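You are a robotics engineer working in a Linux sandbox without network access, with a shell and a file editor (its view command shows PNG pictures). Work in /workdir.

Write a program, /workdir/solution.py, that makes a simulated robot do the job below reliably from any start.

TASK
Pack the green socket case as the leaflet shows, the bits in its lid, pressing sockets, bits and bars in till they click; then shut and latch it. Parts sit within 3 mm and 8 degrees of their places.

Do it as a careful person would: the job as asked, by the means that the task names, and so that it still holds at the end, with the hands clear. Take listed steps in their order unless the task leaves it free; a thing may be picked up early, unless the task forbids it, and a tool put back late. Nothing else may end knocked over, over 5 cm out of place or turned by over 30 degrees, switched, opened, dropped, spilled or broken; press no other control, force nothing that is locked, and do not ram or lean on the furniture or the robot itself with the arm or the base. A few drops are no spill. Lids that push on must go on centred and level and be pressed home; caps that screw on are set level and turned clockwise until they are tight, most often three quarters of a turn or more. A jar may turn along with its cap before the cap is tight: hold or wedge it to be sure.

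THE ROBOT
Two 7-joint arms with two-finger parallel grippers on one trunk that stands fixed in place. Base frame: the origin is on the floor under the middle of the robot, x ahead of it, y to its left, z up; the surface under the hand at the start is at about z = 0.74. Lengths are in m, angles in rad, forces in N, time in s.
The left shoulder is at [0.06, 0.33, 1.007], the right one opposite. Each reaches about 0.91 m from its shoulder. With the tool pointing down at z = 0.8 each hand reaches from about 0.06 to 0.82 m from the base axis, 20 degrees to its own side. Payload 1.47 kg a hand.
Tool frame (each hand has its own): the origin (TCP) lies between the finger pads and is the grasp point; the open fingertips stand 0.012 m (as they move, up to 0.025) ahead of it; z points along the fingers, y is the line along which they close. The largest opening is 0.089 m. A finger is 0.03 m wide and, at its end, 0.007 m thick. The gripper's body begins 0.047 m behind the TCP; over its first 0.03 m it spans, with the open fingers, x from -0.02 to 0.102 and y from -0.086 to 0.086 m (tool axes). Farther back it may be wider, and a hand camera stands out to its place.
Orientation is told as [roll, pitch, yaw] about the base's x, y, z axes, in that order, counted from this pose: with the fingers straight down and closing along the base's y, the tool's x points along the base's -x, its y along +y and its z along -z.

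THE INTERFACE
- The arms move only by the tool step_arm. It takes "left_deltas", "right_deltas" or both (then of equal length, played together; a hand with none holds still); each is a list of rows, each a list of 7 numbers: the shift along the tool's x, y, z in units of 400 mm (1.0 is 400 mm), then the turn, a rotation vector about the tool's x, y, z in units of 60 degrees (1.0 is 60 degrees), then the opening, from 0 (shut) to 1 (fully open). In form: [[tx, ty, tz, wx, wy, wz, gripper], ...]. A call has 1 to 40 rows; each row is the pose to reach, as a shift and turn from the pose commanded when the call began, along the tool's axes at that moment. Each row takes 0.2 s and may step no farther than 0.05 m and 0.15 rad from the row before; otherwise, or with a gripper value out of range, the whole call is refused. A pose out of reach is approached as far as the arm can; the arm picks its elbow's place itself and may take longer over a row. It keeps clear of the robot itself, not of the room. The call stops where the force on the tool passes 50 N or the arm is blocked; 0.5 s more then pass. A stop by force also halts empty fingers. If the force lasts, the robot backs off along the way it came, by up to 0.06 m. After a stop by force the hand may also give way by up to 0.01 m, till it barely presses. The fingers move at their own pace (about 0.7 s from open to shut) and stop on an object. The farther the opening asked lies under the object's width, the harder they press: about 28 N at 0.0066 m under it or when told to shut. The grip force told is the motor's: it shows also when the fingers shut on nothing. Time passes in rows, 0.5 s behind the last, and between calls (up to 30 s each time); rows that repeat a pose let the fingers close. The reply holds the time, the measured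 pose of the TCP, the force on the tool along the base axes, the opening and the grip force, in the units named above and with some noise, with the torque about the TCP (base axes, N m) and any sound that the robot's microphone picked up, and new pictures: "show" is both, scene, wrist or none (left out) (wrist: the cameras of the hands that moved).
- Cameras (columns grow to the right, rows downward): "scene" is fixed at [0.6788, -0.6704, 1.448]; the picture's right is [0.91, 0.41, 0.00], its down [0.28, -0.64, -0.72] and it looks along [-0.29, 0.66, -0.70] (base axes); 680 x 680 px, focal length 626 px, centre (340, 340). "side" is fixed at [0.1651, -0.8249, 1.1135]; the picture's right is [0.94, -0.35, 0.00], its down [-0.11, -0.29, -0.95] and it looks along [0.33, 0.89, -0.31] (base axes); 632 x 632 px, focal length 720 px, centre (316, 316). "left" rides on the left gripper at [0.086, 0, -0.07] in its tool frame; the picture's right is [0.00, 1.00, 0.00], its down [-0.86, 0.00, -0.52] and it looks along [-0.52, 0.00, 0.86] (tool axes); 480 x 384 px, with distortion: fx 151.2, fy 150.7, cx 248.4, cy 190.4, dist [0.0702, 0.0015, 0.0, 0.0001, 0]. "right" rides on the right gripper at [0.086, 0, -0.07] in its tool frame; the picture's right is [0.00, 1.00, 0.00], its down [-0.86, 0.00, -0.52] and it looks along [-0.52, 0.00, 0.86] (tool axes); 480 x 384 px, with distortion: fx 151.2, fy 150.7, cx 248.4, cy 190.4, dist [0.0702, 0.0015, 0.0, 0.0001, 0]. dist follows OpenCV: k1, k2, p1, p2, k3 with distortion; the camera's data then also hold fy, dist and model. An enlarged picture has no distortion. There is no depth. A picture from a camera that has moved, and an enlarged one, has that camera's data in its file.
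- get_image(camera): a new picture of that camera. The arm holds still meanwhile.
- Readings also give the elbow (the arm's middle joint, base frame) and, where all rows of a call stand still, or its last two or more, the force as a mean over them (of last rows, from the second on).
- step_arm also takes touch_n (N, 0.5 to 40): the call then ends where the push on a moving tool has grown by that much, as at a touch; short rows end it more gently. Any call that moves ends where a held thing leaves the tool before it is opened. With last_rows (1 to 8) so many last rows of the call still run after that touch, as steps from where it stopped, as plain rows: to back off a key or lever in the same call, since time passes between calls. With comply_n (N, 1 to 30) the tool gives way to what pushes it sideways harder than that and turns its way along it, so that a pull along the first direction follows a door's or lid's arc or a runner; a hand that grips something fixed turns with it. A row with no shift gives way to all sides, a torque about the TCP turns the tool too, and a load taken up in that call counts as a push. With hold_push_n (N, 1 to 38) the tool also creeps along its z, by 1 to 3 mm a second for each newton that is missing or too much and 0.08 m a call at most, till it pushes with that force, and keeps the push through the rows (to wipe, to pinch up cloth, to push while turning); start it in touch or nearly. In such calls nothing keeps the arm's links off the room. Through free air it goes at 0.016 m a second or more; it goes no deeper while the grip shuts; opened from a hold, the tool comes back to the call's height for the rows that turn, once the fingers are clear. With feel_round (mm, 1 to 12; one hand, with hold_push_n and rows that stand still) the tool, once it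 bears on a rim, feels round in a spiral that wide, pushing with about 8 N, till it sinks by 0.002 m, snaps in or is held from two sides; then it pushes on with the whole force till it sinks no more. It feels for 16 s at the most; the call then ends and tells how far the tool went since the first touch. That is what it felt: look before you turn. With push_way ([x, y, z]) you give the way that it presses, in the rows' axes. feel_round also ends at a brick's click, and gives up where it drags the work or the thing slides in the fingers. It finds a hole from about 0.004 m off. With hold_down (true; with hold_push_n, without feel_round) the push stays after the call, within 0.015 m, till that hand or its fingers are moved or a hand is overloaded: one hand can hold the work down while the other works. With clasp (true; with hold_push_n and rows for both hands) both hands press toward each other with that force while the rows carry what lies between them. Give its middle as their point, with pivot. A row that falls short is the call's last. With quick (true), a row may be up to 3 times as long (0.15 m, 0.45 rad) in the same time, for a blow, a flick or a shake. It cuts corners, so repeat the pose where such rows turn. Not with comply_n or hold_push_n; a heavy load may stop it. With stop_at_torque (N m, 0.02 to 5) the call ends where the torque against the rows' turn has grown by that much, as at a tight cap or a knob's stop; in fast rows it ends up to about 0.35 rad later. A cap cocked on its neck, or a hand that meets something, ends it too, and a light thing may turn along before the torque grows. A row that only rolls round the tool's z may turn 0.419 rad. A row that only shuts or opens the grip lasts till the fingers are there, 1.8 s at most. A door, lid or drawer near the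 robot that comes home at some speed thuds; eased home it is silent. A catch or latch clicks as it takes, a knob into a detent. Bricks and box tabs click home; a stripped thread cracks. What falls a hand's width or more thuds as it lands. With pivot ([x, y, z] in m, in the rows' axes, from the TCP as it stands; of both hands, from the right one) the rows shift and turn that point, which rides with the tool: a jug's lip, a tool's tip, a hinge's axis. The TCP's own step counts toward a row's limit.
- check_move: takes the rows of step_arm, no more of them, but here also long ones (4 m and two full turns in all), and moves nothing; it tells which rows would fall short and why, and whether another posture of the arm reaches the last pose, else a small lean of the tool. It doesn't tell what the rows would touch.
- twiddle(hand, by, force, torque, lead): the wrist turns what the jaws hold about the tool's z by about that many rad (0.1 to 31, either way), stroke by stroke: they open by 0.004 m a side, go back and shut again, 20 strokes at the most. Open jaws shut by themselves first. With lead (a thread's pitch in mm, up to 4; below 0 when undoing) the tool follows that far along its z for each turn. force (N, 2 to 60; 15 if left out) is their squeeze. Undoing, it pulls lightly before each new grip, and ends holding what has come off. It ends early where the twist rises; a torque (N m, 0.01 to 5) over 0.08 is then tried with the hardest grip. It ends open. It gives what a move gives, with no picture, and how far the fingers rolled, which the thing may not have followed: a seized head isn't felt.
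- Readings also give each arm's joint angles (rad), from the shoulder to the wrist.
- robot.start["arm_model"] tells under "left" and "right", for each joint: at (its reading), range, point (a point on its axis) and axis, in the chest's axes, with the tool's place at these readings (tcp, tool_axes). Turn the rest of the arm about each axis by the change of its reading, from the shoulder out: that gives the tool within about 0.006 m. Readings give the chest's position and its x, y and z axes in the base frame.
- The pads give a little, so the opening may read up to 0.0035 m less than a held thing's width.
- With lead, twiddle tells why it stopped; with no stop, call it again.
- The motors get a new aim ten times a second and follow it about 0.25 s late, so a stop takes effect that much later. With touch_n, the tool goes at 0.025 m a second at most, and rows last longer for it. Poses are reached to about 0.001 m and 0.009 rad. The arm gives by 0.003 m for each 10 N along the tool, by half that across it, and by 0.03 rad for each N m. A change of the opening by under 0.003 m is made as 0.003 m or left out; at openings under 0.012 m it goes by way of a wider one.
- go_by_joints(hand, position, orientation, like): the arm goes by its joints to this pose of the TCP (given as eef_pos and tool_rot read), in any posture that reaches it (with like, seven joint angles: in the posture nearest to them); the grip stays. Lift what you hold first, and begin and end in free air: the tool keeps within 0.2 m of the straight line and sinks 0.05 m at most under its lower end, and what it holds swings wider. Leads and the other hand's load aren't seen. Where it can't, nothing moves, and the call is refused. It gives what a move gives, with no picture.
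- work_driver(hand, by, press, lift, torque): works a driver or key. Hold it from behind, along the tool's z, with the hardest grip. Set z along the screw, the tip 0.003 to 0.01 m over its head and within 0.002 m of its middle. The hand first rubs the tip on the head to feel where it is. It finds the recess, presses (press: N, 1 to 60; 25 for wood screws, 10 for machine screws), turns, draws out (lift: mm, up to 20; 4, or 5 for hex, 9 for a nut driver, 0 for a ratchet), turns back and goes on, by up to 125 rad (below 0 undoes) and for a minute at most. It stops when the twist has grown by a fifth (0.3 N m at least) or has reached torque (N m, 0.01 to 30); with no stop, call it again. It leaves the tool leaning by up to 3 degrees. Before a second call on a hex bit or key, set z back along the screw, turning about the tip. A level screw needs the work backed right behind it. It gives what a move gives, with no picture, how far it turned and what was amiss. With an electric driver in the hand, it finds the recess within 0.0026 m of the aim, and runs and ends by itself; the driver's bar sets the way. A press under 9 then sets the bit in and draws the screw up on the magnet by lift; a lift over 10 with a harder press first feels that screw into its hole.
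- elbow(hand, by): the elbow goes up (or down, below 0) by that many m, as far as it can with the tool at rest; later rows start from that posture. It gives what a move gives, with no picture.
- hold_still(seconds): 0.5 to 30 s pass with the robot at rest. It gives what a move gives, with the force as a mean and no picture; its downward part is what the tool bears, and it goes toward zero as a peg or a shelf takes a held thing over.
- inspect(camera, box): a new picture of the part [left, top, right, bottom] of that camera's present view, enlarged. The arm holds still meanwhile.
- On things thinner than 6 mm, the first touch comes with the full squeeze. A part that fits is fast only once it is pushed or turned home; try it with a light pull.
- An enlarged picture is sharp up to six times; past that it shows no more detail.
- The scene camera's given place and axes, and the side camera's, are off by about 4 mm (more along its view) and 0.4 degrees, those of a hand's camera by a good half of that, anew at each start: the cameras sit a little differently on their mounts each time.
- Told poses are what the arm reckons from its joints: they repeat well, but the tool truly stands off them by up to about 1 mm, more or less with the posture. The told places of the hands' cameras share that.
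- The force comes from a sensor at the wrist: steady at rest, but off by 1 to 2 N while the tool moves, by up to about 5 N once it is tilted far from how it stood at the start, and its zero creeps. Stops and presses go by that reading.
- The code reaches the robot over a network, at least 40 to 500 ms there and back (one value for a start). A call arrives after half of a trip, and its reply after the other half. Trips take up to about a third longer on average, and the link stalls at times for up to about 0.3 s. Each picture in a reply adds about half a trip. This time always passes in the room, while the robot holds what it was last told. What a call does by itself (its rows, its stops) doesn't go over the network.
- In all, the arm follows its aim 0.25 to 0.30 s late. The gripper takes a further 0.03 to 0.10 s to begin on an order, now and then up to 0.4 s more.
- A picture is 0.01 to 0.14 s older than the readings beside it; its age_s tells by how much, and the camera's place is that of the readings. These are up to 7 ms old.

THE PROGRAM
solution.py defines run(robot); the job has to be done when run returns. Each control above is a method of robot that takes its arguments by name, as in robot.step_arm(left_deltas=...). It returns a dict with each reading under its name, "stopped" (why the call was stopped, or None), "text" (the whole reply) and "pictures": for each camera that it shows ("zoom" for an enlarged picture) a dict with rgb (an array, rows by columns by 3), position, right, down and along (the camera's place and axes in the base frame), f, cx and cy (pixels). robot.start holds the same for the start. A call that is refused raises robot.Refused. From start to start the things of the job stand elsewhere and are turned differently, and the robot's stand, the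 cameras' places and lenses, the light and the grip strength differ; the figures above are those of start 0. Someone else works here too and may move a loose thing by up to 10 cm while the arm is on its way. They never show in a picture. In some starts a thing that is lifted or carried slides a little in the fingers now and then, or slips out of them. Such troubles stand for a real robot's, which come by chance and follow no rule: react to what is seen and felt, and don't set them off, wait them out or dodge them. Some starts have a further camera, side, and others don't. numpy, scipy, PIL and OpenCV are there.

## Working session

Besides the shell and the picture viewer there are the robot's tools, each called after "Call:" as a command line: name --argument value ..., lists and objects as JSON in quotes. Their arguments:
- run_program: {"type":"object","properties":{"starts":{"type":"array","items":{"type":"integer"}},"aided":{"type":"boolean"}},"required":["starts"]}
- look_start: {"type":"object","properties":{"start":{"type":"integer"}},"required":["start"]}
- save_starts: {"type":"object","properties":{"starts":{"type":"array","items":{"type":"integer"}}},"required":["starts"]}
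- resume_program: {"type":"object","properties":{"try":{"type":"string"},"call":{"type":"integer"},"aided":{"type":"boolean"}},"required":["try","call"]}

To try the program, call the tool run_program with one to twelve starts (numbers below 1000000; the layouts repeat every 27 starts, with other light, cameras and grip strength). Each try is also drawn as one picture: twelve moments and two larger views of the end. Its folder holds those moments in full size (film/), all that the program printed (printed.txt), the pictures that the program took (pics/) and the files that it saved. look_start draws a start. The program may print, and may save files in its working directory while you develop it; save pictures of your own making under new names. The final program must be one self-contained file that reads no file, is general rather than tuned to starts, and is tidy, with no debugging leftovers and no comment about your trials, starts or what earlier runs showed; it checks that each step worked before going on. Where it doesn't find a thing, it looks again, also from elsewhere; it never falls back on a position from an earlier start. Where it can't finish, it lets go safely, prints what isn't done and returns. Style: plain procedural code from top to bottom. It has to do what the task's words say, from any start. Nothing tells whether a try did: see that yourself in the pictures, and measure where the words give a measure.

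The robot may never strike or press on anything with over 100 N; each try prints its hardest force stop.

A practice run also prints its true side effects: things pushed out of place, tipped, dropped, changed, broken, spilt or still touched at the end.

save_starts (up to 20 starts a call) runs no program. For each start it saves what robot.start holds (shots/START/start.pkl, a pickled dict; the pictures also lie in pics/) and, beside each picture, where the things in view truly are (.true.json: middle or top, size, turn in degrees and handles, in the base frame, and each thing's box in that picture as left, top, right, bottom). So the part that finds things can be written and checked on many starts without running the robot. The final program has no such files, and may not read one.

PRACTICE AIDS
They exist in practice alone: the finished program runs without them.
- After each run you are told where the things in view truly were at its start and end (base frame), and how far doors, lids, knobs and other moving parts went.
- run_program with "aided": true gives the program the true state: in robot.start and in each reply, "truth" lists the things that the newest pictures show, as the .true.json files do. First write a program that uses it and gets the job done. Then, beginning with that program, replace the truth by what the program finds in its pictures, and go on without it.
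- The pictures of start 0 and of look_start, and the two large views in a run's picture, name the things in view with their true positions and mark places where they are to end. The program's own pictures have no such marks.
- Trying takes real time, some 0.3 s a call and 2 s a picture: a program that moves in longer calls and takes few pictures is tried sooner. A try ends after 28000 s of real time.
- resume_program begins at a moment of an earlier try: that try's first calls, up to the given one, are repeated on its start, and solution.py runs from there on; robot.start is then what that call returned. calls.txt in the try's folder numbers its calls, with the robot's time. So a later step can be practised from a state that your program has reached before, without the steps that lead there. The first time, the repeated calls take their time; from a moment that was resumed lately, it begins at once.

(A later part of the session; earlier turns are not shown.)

```bash
cd /workdir && cat /tmp/bash_jobs.1000/bd7b6d88639c/rc 2>/dev/null; cat tmp/a0.txt tmp/a1.txt | tail -80; ps aux | grep python | head; wc -l src/*.py
```

```text
142/d0463 25s ['19 mm socket 724 0.49', 'long bar 387 0.63']
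144/d0307 40s ['short bar 247 0.66']
144/d0761 24s ['short bar 246 0.65']
150/d0040 24s ['short bar 30 0.66']
152/d0812 56s ['white bit 495 0.66']
147/d0125 42s ['10 mm socket 464 0.62']
147/d0332 51s ['short bar 543 0.53']
149/d0040 43s ['15 mm socket 479 0.45']
149/d0082 39s ['15 mm socket 489 0.48']
154/d0574 76s ['13 mm socket 78 0.64']
154/d1390 12s ['14 mm socket 318 0.46']
agent    24502  0.0  0.0   7696  3248 ?        S    09:05   0:00 timeout 1500 python3 dev/allsurv.py 0 2 030* 027* 024*
agent    24509  0.0  0.0   7696  3260 ?        S    09:05   0:00 timeout 1500 python3 dev/allsurv.py 1 2 030* 027* 024*
agent    24695  0.0  0.0   4320  2680 ?        S    09:16   0:00 grep python
    92 src/10_geometry.py
   126 src/20_arm.py
   136 src/30_pictures.py
   119 src/35_fit.py
   195 src/40_things.py
   280 src/45_finding.py
   225 src/50_clear.py
   222 src/55_looking.py
   179 src/60_planning.py
   186 src/70_handling.py
   190 src/75_seating.py
   215 src/80_closing.py
   108 src/90_main.py
  2273 total
```

```bash
cd /workdir && cat src/45_finding.py src/55_looking.py
```

```text
# ---------------------------------------------------------------- finding things on the table

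TABLE = 0.74
CELL = 2 * MM
GRID = np.dstack(np.meshgrid(np.arange(0.2, 0.98, CELL), np.arange(-0.72, 0.72, CELL), [TABLE], indexing="ij"))
# The bare bars mirror what they lie on, so less of their outline shows.
MIRROR_ALLOWANCE = 1.2


def from_above(view, image, height):
    """The image laid onto the grid at that height over the table."""
    pixels = np.float32(project(view, GRID + (0, 0, height))[0])
    return cv2.remap(np.float32(image), pixels, None, cv2.INTER_LINEAR)


def blobs(mask, closing, least_area):
    """The grid points of each patch in the mask, the largest first; sizes in mm."""
    disc = cv2.getStructuringElement(cv2.MORPH_ELLIPSE, (int(closing * MM / CELL) | 1,) * 2)
    labels, _ = ndimage.label(cv2.morphologyEx(np.uint8(mask), cv2.MORPH_CLOSE, disc))
    areas = np.bincount(labels.ravel())[1:] * (CELL / MM) ** 2
    return [GRID[labels == i + 1] for i in np.argsort(-areas) if areas[i] >= least_area]


def spots(views, name, hidden=(), height=0.012):
    """Where any of the views shows that layer."""
    shown = [layer(view, name) * clear_pixels(view, [*hidden, *finger_solids(view)]) for view in views]
    return np.any([from_above(view, image, height) > 127 for view, image in zip(views, shown)], axis=0)


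def mosaic(views):
    """One top view of the table, with the exposures evened out."""
    total, cover = np.zeros(GRID.shape, np.float32), np.full(GRID.shape[:2], 1e-6, np.float32)
    for view in views:
        colours = from_above(view, balanced(view), 0)
        inside = from_above(view, clear_pixels(view, finger_solids(view)), 0) > 0.99
        common = inside & (cover > 0.5) & (colours.max(2) < 220) & (colours.min(2) > 15)
        gain = np.median(total[common, 1] / cover[common] / colours[common, 1]) if common.sum() > 50 else 1
        total += colours * (gain * inside)[..., None]
        cover += inside
    total /= cover[..., None]
    return {"rgb": total * 255 / total.max(), "cast": np.ones(3), "layers": {}}


def find_room(views):
    """The cloth's corners, the wall's distance and the foot of the leaflet that leans on the wall."""
    top = mosaic(views)
    saturation, plain = np.float32(layer(top, "hsv")[..., 1]), np.float32(layer(top, "plain"))
    blue = (layer(top, "cloth") > 127) & (ndimage.white_tophat(saturation, 15) > 0.08)
    cloths = blobs(blue, 20, 8000)
    if not cloths:
        raise Setback("the table is not in view")
    low, high = np.percentile(np.vstack(cloths), [0.5, 99.5], axis=0)
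    on_cloth = np.all((GRID >= low - 0.01) & (GRID <= high + 0.01), axis=2)
    beside = np.all((GRID >= low - (-0.05, 0.05, 0)) & (GRID <= high + 0.05), axis=2) & ~on_cloth
    behind = (GRID[..., 0] > high[0] - 0.08) & ~ndimage.binary_closing(blue & on_cloth, np.ones((11, 11)))
    ys = GRID[0, (GRID[0, :, 1] > low[1]) & (GRID[0, :, 1] < high[1]), 1]

    def pale_from(ratio):
        """For each y, the x from which things are that much paler than the table."""
        level = np.median(plain[beside])
        pale = plain > min(ratio * level, (level + np.percentile(plain[behind], 80)) / 2)
        patches = blobs(ndimage.binary_opening(pale & behind, np.ones((3, 3))), 10, 5000)
        if not patches:
            raise Setback("the wall is not in view")
        points = np.vstack(patches)
        return np.array([points[points[:, 1] == y, 0].min(initial=GRID[-1, 0, 0]) for y in ys])

    ends = pale_from(1.55)
    wall = np.percentile(ends, 60) - 0.004
    near = ndimage.binary_opening(ndimage.binary_closing(ends < wall - 0.04, np.ones(41)), np.ones(25))
    leaflet = (np.percentile(pale_from(1.35)[near], 20), ys[near].max()) if near.any() else None
    return {"cloth": (low, high), "wall": wall, "leaflet": leaflet}


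def views_of(views, point, radius):
    """The views that show the place, grouped by where they were taken from; the nearest group first."""
    groups = {}
    for view in sorted(views, key=lambda view: norm(view["camera"][:3, 3] - point)):
        pixels = project(view, np.vstack([ring(point, radius), ring(point, radius / 3)]))[0]
        if np.all((pixels > 0) & (pixels < view["rgb"].shape[1::-1]), axis=1).mean() > 0.2:
            eye = next((eye for eye in groups if norm(view["camera"][:3, 3] - eye) < 0.01), None)
            groups.setdefault(eye or tuple(view["camera"][:3, 3]), []).append(view)
    return list(groups.values())


def find_case(job, views, hidden=()):
    """The pose of the open case, from two of its coloured labels or discs that lie the right way apart; or None."""
    prints = [(colour, (109.7, y)) for colour, y in zip(BITS[:-1], BIT_CLIPS)]
    prints += [(colour, (47, y)) for (_, colour, _), y in zip(SOCKETS[:-1], PEGS)]
    seen = {colour: [points.mean(0)[:2] for points in blobs(spots(views, colour, hidden, 0.005), 8, 120)[:8]]
            for colour, _ in prints}
    matches = [(np.multiply(place, MM), point) for colour, place in prints for point in seen[colour]]
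    guesses = [shift(*p, TABLE) @ turn(z=heading(q - p) - heading(b - a)) @ shift(*-a)
               for (a, p), (b, q) in itertools.combinations(matches, 2)
               if norm(b - a) > 0.02 and abs(norm(q - p) - norm(b - a)) < 0.005]
    guesses.sort(key=lambda guess: -sum(norm(apply(guess, (*a, 0))[:2] - p) < 0.007 for a, p in matches))
    for group in views_of(views, apply(guesses[0], (0.1, 0, 0)), 0.1) if guesses else ():
        pose, score = fit(group, case_model(job["parts"]), guesses[:12], (3, 3, 0, 0, 0, 1.5),
                          hidden=[*hidden, *finger_solids(group[0])])
        log("case score %.2f" % score)  #dev
        if score > 0.42:
            return pose
    return None


def find_shut_case(views):
    """The pose of the shut case, from its lid and the label on it; or None."""
    for points in blobs(spots(views, "shell", height=0.054), 20, 15000)[:1]:
        corners = cv2.boxPoints(cv2.minAreaRect(np.float32(points[:, :2] / MM))) * MM
        short = min(corners[1] - corners[0], corners[2] - corners[1], key=norm)
        guess = shift(*corners.mean(0), TABLE) @ turn(z=heading(short * np.sign(short[0])))
        group = views_of(views, guess[:3, 3], 0.08)[0]
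        pose, score = fit(group, shut_case_model(), [guess] * 12, (6, 6, 0, 0, 0, 2), hidden=finger_solids(group[0]),
                          share=0.5)
        log("shut case", fmt(pose[:3, 3]), "%.1f deg score %.2f" % (heading(pose[:, 0]) / DEG, score))  #dev
        if score > 0.4:
            return pose
    return None


def resting_poses(part, point, doubt):
    """Groups of poses in which the part lies or stands on the table, with its colour that near to the point."""
    yaws = np.arange(0, 360, 20 if part["length"] < 0.07 else 10) * DEG
    lying = [shift(*point[:2], TABLE) @ turn(z=yaw) @ shift(along - colour_offset(part)) @ part["rest"]
             for yaw in yaws for along in np.linspace(-doubt, doubt, round(doubt / 0.009) + 1)]
    ends = (-90, 90) if part["kind"] == "socket" else (-90,) if part["length"] < 0.08 else ()
    standing = [[shift(*point[:2], TABLE + part["length"] / 2) @ turn(y=way * DEG)] * 8 for way in ends]
    return [lying, *standing]


def slid_along(part, pose):
    """The lying part moved along itself, and turned end for end."""
    level = pose @ inverse(part["rest"])
    return [level @ shift(along) @ turn(z=yaw) @ part["rest"]
            for along in np.linspace(-0.25, 0.25, 9) * part["length"] for yaw in (0, np.pi)]


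def best_of(fits, point):
    return max(fits, key=lambda found: found[1], default=(shift(*point), 0))


def fixed_blocks(job):
    """The case's walls and floors and the seated parts."""
    return case_blocks(job["case"])[3:9] + part_blocks([part for part in job["parts"] if part["seated"]])


def runs_through(blocks, part, pose):
    return distance_to(blocks, part_balls(part, pose)[:, :3]).min() < 0.001


def fit_on_table(job, views, part, point):
    """The best pose of a part that rests on the table with its colour near the point, and its agreement."""
    hidden = [solid for view in views for solid in finger_solids(view)]
    behind_case = any(may_hide(job["case"], view, point) for view in views)
    tucked_in = behind_case and off_case(job["case"], point) < 0.04
    hidden += case_solids(job["case"]) if behind_case else []
    doubt = (0.4 if tucked_in else 0.18) * part["length"] if part["colour"] == "white" else 0
    options = {"spread": (4, 4, 0, 0, 0, 7), "hidden": hidden, "share": 0.7 if tucked_in else 0.8}
    fits = [fit(views, part["model"], poses, **options) for poses in resting_poses(part, point, doubt)]
    if part["kind"] == "bar" and fits[0][1] > 0.25:
        fits.append(fit(views, part["model"], slid_along(part, fits[0][0]), **options))
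    pose, score = best_of([found for found in fits if not runs_through(fixed_blocks(job), part, found[0])], point)
    return pose, score * (MIRROR_ALLOWANCE if part["kind"] == "bar" else 1)


def attitudes(part):
    """Evenly spread ways in which the part may be turned about its colour spot when it rests on other things."""
    step, lowest, highest = {"socket": (18, -90, 90), "bit": (18, -54, 90)}.get(part["kind"], (5, -15, 15))
    if part["name"] == "short bar":
        step, lowest, highest = 10, -40, 90
    return np.array([turn(z=yaw) @ turn(y=-slope) @ shift(-colour_offset(part))
                     for slope in np.arange(lowest, highest + 1, step) * DEG
                     for yaw in np.linspace(0, 2 * np.pi, max(round(360 * np.cos(slope) / step), 1), endpoint=False)])


def fit_aloft(job, views, part, point, doubt):
    """The best pose of a part that rests in or on the case with its colour that near to the point, and its agreement."""
    model, blocks, steps = model_in_case(part), fixed_blocks(job), np.arange(-doubt, doubt + MM, 0.003)
    hidden = [solid for view in views for solid in finger_solids(view)]
    places = np.array(list(itertools.product(point[0] + steps, point[1] + steps, TABLE + np.arange(13, 46, 5) * MM)))
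    likely = distance_to(blocks, places) > 0.005
    for view in views:
        pixels, depth = project(view, places)
        size = int(part["width"] * view["f"] / depth.mean()) + 1
        shown = cv2.blur(np.maximum(layer(view, part["colour"]), layer(view, "chrome")), (size, size))
        likely &= shown.ravel()[pixel_index(view, pixels)] > 38
    if not likely.any():
        return best_of([], point)
    places, rough = np.vstack([places[likely].mean(0), places[likely]]), []
    clears, share = [clear_pixels(view, hidden) for view in views], 0.6 * len(views)
    for attitude in attitudes(part):
        poses = np.repeat(attitude[None], len(places), axis=0)
        poses[:, :3, 3] += places
        scores = agreement(views, clears, model[::2], poses[None], 1.5 * MM, share)[0]
        rough.append((poses[scores.argmax()], scores.max()))
    guesses = [pose for pose, _ in sorted(rough, key=lambda found: -found[1])]
    spread = (1.5, 1.5, 2.5, *[min(5, 0.25 / part["length"])] * 3)
    fits = [fit(views, model, guesses[first:60:4], spread, hidden=hidden, rounds=14, share=share) for first in range(4)]
    return best_of([found for found in fits if distance_to(blocks, colour_spot(part, found[0])) > 0.004], point)


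def colour_offset(part):
    """How far ahead of a part's middle the patch lies by which it is noticed."""
    return 0.0 if part["colour"] == "white" else {"socket": 0.004, "bit": -0.008, "ratchet": 0.014}[part["kind"]]


def colour_spot(part, pose):
    return apply(pose, (colour_offset(part), 0, 0))


def middles(mask, closing, least_area):
    return [points[norm(points - (points.min(0) + points.max(0)) / 2).argmin()]
            for points in blobs(mask, closing, least_area)]


def mistrust(part, pose):
    """How much less a match counts where the part has been sought in vain."""
    return 0.12 * sum(norm(pose[:3, 3] - place) < max(0.02, part["length"] / 2) for place in part["not at"])


def match_parts(job, views, parts, places, least):
    """Share the places out among the parts so that they match best; those that match that well get their poses."""
    merits, poses = np.zeros((len(parts), min(len(places), 18))), {}
    for i, j in np.ndindex(*merits.shape):
        for group in views_of(views, places[j], parts[i]["length"] / 2)[:2]:
            pose, score = fit_on_table(job, group, parts[i], places[j])
            if score - mistrust(parts[i], pose) - least > merits[i, j]:
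                merits[i, j], poses[i, j] = score - mistrust(parts[i], pose) - least, pose
    parts and log("match", *["%s %s" % (p["name"], fmt(np.where(s > 0, s + least, 0), 100, 0)) for p, s in zip(parts, merits)])  #dev
    while poses:
        i, j = max(zip(*optimize.linear_sum_assignment(-merits ** 2)), key=lambda pair: merits[pair])
        parts[i]["pose"], parts[i]["score"] = poses[i, j], least + merits[i, j]
        for pair, pose in list(poses.items()):
            if pair[0] == i or runs_through(part_blocks([parts[i]]), parts[pair[0]], pose):
                merits[pair] = 0
                del poses[pair]


def missing(job, colour=None):
    return [part for part in job["parts"] if part["pose"] is None and colour in (None, part["colour"])]


def merged(places, more):
    """The places, and those of the further ones that lie apart from them."""
    for place in more:
        places = places if any(norm((place - each)[:2]) < 0.018 for each in places) else [*places, place]
    return places


def find_parts(job, views):
    """Find the parts that lie on the table: by their colours, then the rest by their shapes."""
    room, shell = job["room"], case_solids(job["case"])
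    for part in job["parts"]:
        if part["pose"] is not None and not part["seated"]:
            part["last at"], part["pose"] = colour_spot(part, part["pose"]), None
    low, high = room["cloth"]
    table = (GRID[..., 0] > low[0] - 0.04) & (GRID[..., 0] < room["wall"] - 0.005)
    if room["leaflet"]:
        table &= (GRID[..., 0] < room["leaflet"][0] - 0.014) | (GRID[..., 1] > room["leaflet"][1] + 0.02)
    undecided = []
    for colour in HUES:
        parts = missing(job, colour)
        places = middles(spots(views, colour, shell + known_solids(job)) & table, 8, 60) if parts else []
        match_parts(job, views, parts, places, 0.45)
        if missing(job, colour):
            undecided += [colour_spot(part, part["pose"]) for part in parts if part["pose"] is not None]
            for part in parts:
                part["pose"] = None
    table &= ~ndimage.binary_dilation(ndimage.binary_opening(spots(views, "floor"), iterations=5), iterations=5)
    table &= GRID[..., 0] < room["wall"] - 0.02
    clear_of_edges = table & np.all((GRID > low - (0.008, 0.18, 1)) & (GRID < high + 0.18), axis=2)
    likely = merged(undecided, [part["last at"] for part in missing(job) if part["last at"] is not None])
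    for region, thinnest, least in [(clear_of_edges, 2, 0.52), (clear_of_edges, 2, 0.45), (table, 3, 0.38)]:
        if missing(job):
            mask = ndimage.binary_closing(spots(views, "busy", shell + known_solids(job)) & region, iterations=2)
            mask = ndimage.binary_opening(ndimage.binary_fill_holes(mask), iterations=thinnest)
            places = [place for place in merged(likely, middles(mask, 4, 220)) if off_case(job["case"], place) > -0.005]
            match_parts(job, views, missing(job), places, least)


# ---------------------------------------------------------------- looking

def calibrate(job, hand):
    """Find how the camera sits on its mount from where it sees the fingers."""
    arm = job[hand]
    view = photograph(job, hand, apply(arm["pose"], box_corners((-16, -42, 0), (16, 42, 28))))
    fingers, score = fit([view], finger_model(view["width"]), [view["tool"]] * 8, (3, 3, 3, 0, 0, 0), view["tool"])
    if score > 0.55:
        arm["mount errors"].append(arm["mount_error"] - (inverse(view["tool"]) @ fingers)[:3, 3])
        arm["mount_error"] = np.mean(arm["mount errors"], axis=0)
    log("calibrate", hand, fmt(arm["mount_error"]), "%.2f" % score)  #dev


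def place_case(job, pose):
    job["case"] = pose
    for part in job["parts"]:
        if part["seated"]:
            part["pose"] = pose @ part["seat"]


def camera_over(arm, point, height, yaw):
    """The pose of the tool, that high over the table, that has the camera straight over the point."""
    tool = tool_pose((0, 0, TABLE + height), yaw, (0, 10 * DEG))
    return shift(*(point[:2] - (tool @ arm["mount"])[:2, 3])) @ tool


def look_round(job):
    """Pictures of the whole table, from other places each time."""
    aside = [(0, 0), (0.05, -0.05), (-0.06, 0.04)][job["surveys"] % 3]
    job["surveys"] += 1
    views = []
    for hand in HANDS:
        arm, side = job[hand], side_of(hand)
        park(job, other(hand))
        for y in (0.14 * side, 0.42 * side):
            fly(job, hand, camera_over(arm, (0.52 + aside[0], y + side * aside[1]), 0.28, side * 90 * DEG), 0.06)
            for tile in itertools.product((0.33, 0.55, 0.77), (y - 0.07, y + 0.07), [TABLE]):
                views.append(photograph(job, hand, tile + box_corners((-125, -85, 0), (125, 85, 0))))
            before = arm["mount_error"]
            calibrate(job, hand)
            for view in views[-6:]:
                view["camera"][:3, 3] += view["tool"][:3, :3] @ (arm["mount_error"] - before)
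    return views


def look_behind_lid(job):
    """Pictures of the strip of table that the open lid hides from the front."""
    hand, case = hand_by(job, job["case"]), job["case"]
    stations = [[camera_over(job[hand], apply(case, (x, 0, 0)), 0.16, yaw * DEG * side_of(hand))]
                for x in np.arange(0.28, 0.1, -0.02) for yaw in (135, 90, 170)]
    fly(job, hand, first_easy(job, hand, stations)[0], 0.06)
    return [photograph(job, hand, ring(apply(case, (0.25, y, 0)), 0.09)) for y in (0.07, -0.07)]


def survey(job):
    """Look over the whole table and find the case and the loose parts."""
    views = look_round(job)
    if "room" not in job:
        job["room"] = find_room(views)
    case = find_case(job, views)
    job["shut"] = case is None
    if case is None and all(part["seated"] for part in job["parts"]):
        case = find_shut_case(views)
    if case is None:
        raise Setback("the case is not in view")
    place_case(job, case)
    if not job["shut"]:
        views += look_behind_lid(job)
        dump(job, "survey", views=views, truth=job["robot"].truth)  #dev
        find_parts(job, views)
    job["stale"] = False
    log("survey", fmt(case[:3, 3]), [part["name"] for part in job["parts"] if part["pose"] is None])  #dev


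def held_solids(arm):
    return [part_solid(arm["part"], arm["pose"] @ arm["hold"], 3)] if arm["part"] else []


def measure_case(job, hand, spot, points):
    """Fit the open case round a spot of it to a picture of those of its points; tells whether it fits."""
    view = photograph(job, hand, apply(job["case"], points))
    model = placed(case_model(job["parts"]), inverse(shift(*spot)))
    hinge = apply(job["case"], box_corners((70, -136, 5), (86, 136, 27)))
    hidden = [hinge, *held_solids(job[hand]), *finger_solids(view)]
    guess = shift(z=TABLE - job["case"][2, 3]) @ job["case"] @ shift(*spot)
    pose, score = fit([view], model, [guess] * 4, (2, 2, 0.7, 0, 0, 0.7), hidden=hidden, rounds=10)
    log("case", fmt((pose - guess)[:3, 3]), "%.1f deg %.2f" % (rotation_vector(pose @ inverse(guess))[2] / DEG, score))  #dev
    dump(job, "case", view=view, name="case", pose=pose @ shift(*-np.asarray(spot)), score=score, hidden=hidden)  #dev
    if score > 0.46:
        place_case(job, pose @ inverse(shift(*spot)))
    return score > 0.46


def track_case(job, hand, spot, radius):
    """Measure the open case anew: close by, failing that as a whole, failing that after a search."""
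    close_by = np.vstack([ring(spot, radius), ring((0.1, spot[1], 0), 0.025)])
    whole = ring((0.08, 0.5 * spot[1], 0), 0.15)
    if measure_case(job, hand, spot, close_by) or measure_case(job, hand, spot, whole):
        return
    job["stale"] = True
    around = [photograph(job, hand, ring(point, 0.13)) for point in ring(apply(job["case"], (0.1, 0, 0)), 0.11, 4)]
    found = find_case(job, around, held_solids(job[hand]))
    if found is not None:
        place_case(job, found)
    if found is None or not measure_case(job, hand, spot, whole):
        raise Setback("the case is not where it was")


def shows_other_colour(job, view, part, pose):
    """Whether the band at that pose clearly has the colour of another part of about the same shape."""
    model = part["model"]
    on_band = model[(model[:, 10] == LAYERS.index(part["colour"])) & (model[:, 11] > 0)]
    points, _, shown, _ = aspect(view, clear_pixels(view, finger_solids(view)), on_band, pose[None])
    if shown.sum() < 8:
        return False
    pixels = pixel_index(view, project(view, apply(pose, points[shown]))[0])
    hue, saturation, _ = np.float32(layer(view, "hsv").reshape(-1, 3)[pixels]).T
    off = {name: np.where(saturation > 0.25, np.abs((hue - middle + 180) % 360 - 180), 180)
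           for name, (middle, _, _) in HUES.items()}
    off["white"] = np.full(len(hue), 25 if part["colour"] == "white" or saturation.max() < 0.2 else 180)
    alike = [each for each in job["parts"]
             if each["kind"] == part["kind"] and abs(each["width"] - part["width"]) < 4 * MM]
    return any(np.mean(off[each["colour"]] + 10 < np.minimum(off[part["colour"]], 45)) > 0.35 for each in alike)


def forget_place(part):
    part["not at"].append(part["pose"][:3, 3])
    part["pose"] = None


def look_closely(job, hand, points):
    """Two pictures of the points from above, one from either side."""
    arm, middle, views = job[hand], np.mean(points, axis=0), []
    yaws = [yaw_and_lean(arm["aim"])[0], 90 * DEG * side_of(hand), 135 * DEG * side_of(hand)]
    stations = [camera_over(arm, middle - (back, 0, 0), 0.11, yaw) for back in (0, 0.03, 0.06, 0.1) for yaw in yaws]
    for tool in first_easy(job, hand, [[each @ shift(y=0.04), each @ shift(y=-0.04)] for each in stations]):
        travel(job, hand, tool)
        views.append(photograph(job, hand, points))
    return views


def identified(job, views, part, fits):
    """The best of the fits in which the part does not show another part's colour."""
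    return best_of([(pose, score) for pose, score in fits
                    if not any(shows_other_colour(job, view, part, pose) for view in views)], fits[0][0][:3, 3])


def examine(job, hand, part):
    """Measure a loose part anew from two places above it, and the case too if it lies in that."""
    point = colour_spot(part, part["pose"])
    views, outside = look_closely(job, hand, part_solid(part, part["pose"], 22)), off_case(job["case"], point)
    if outside < 0:
        spot = apply(inverse(job["case"]), point) * (1, 1, 0)
        measure_case(job, hand, spot, ring(spot, 0.08))
    fits = [fit_on_table(job, views, part, point) if outside > -0.005 else best_of([], point)]
    if outside < part["length"] / 2 and fits[0][1] < 0.55:
        pose, score = fit_aloft(job, views, part, point, 0.012 + part["length"] / 8)
        fits += [(pose, score)] if score > fits[0][1] + 0.1 else []
    pose, score = identified(job, views, part, fits)
    log("sight", part["name"], fmt((pose - part["pose"])[:3, 3]), "%.1f deg %.2f close" % (skew(pose, part["pose"]) / DEG, score))  #dev
    dump(job, "sight", view=views[0], views=views[1:], name=part["name"], pose=pose, score=score, guess=part["pose"], case=job["case"], truth=job["robot"].truth)  #dev
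    if score < 0.45:
        forget_place(part)
        raise Setback(f"the {part['name']} is not where it was")
    part["pose"] = pose


def sight_part(job, hand, part):
    """Measure a loose part anew from where the hand is, or from above if it does not show well from there."""
    over, pose, score = job[hand]["aim"], part["pose"], 0
    end_on = abs(unit((over @ job[hand]["mount"] - pose)[:3, 3]) @ pose[:3, 0]) > np.cos(20 * DEG)
    if not end_on and not is_aloft(part, pose):
        views = [photograph(job, hand, part_solid(part, pose, 22))]
        pose, score = identified(job, views, part, [fit_on_table(job, views, part, colour_spot(part, pose))])
        log("sight", part["name"], fmt((pose - part["pose"])[:3, 3]), "%.1f deg %.2f" % (skew(pose, part["pose"]) / DEG, score))  #dev
        dump(job, "sight", view=views[0], views=views[1:], name=part["name"], pose=pose, score=score, guess=part["pose"], case=job["case"], truth=job["robot"].truth)  #dev
    if score > 0.52:
        part["pose"] = pose
    else:
        examine(job, hand, part)
        travel(job, hand, over)


def search_case(job, part):
    """Look for a part in the case from close by, patch by patch, beginning where it was last."""
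    hand, case, pitch = hand_by(job, job["case"]), job["case"], max(0.062, 0.6 * part["length"])
    last = (case @ part["seat"])[:3, 3] if part["last at"] is None else part["last at"]
    xs, ys = (np.linspace(low, high, 2 * round((high - low) / pitch) + 1)[1::2]
              for low, high in [(-0.08, 0.236), (-0.14, 0.14)])
    patches = sorted(apply(case, list(itertools.product(xs, ys, [0.02]))), key=lambda patch: norm(patch - last))
    best = 0.5 if part["pose"] is None else 0.55
    for point in patches:
        views = look_closely(job, hand, ring(point, 0.7 * pitch + part["length"] / 2))
        pose, score = identified(job, views, part, [fit_aloft(job, views, part, point, 0.62 * pitch)])
        log("search", part["name"], fmt(apply(inverse(case), point), n=0), fmt(apply(inverse(case), pose[:3, 3]), n=0), "%.2f" % score)  #dev
        dump(job, "search", view=views[0], views=views[1:], name=part["name"], pose=pose, score=score, guess=shift(*point), case=case, truth=job["robot"].truth)  #dev
        if score - mistrust(part, pose) > best:
            part["pose"], best = pose, score - mistrust(part, pose)
        if best > 0.6:
            break


def sight_held(job, hand):
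    """Measure how the part sits between the fingers."""
    arm = job[hand]
    part = arm["part"]
    view = photograph(job, hand, part_solid(part, arm["pose"] @ arm["hold"], 10))
    hidden = finger_solids(view) if part["kind"] in ("bar", "ratchet") else ()
    model = part["model"][part["model"][:, 11] > 0] if part["kind"] == "bar" else part["model"]
    guess = view["tool"] @ arm["hold"]
    pose, score = fit([view], model, [guess] * 4, (1.5, 0.3, 0.3, 0.3, 1, 1), view["tool"], hidden)
    if gap(pose, guess)[0] > 1.5 * MM or score < 0.6:
        slid, better = fit([view], model, [guess] * 24, (4, 0.3, 4, 0.3, 8, 1), view["tool"], hidden, 16)
        if better > score + 0.04:
            pose, score = slid, better
    log("held", part["name"], fmt((inverse(view["tool"]) @ pose - arm["hold"])[:3, 3]), "%.1f deg %.2f" % (skew(pose, guess) / DEG, score))  #dev
    dump(job, "held", view=view, name=part["name"], pose=pose, score=score)  #dev
    if score < 0.4:
        raise Setback(f"the {part['name']} does not sit in the fingers as it should")
    arm["hold"] = inverse(view["tool"]) @ pose
```

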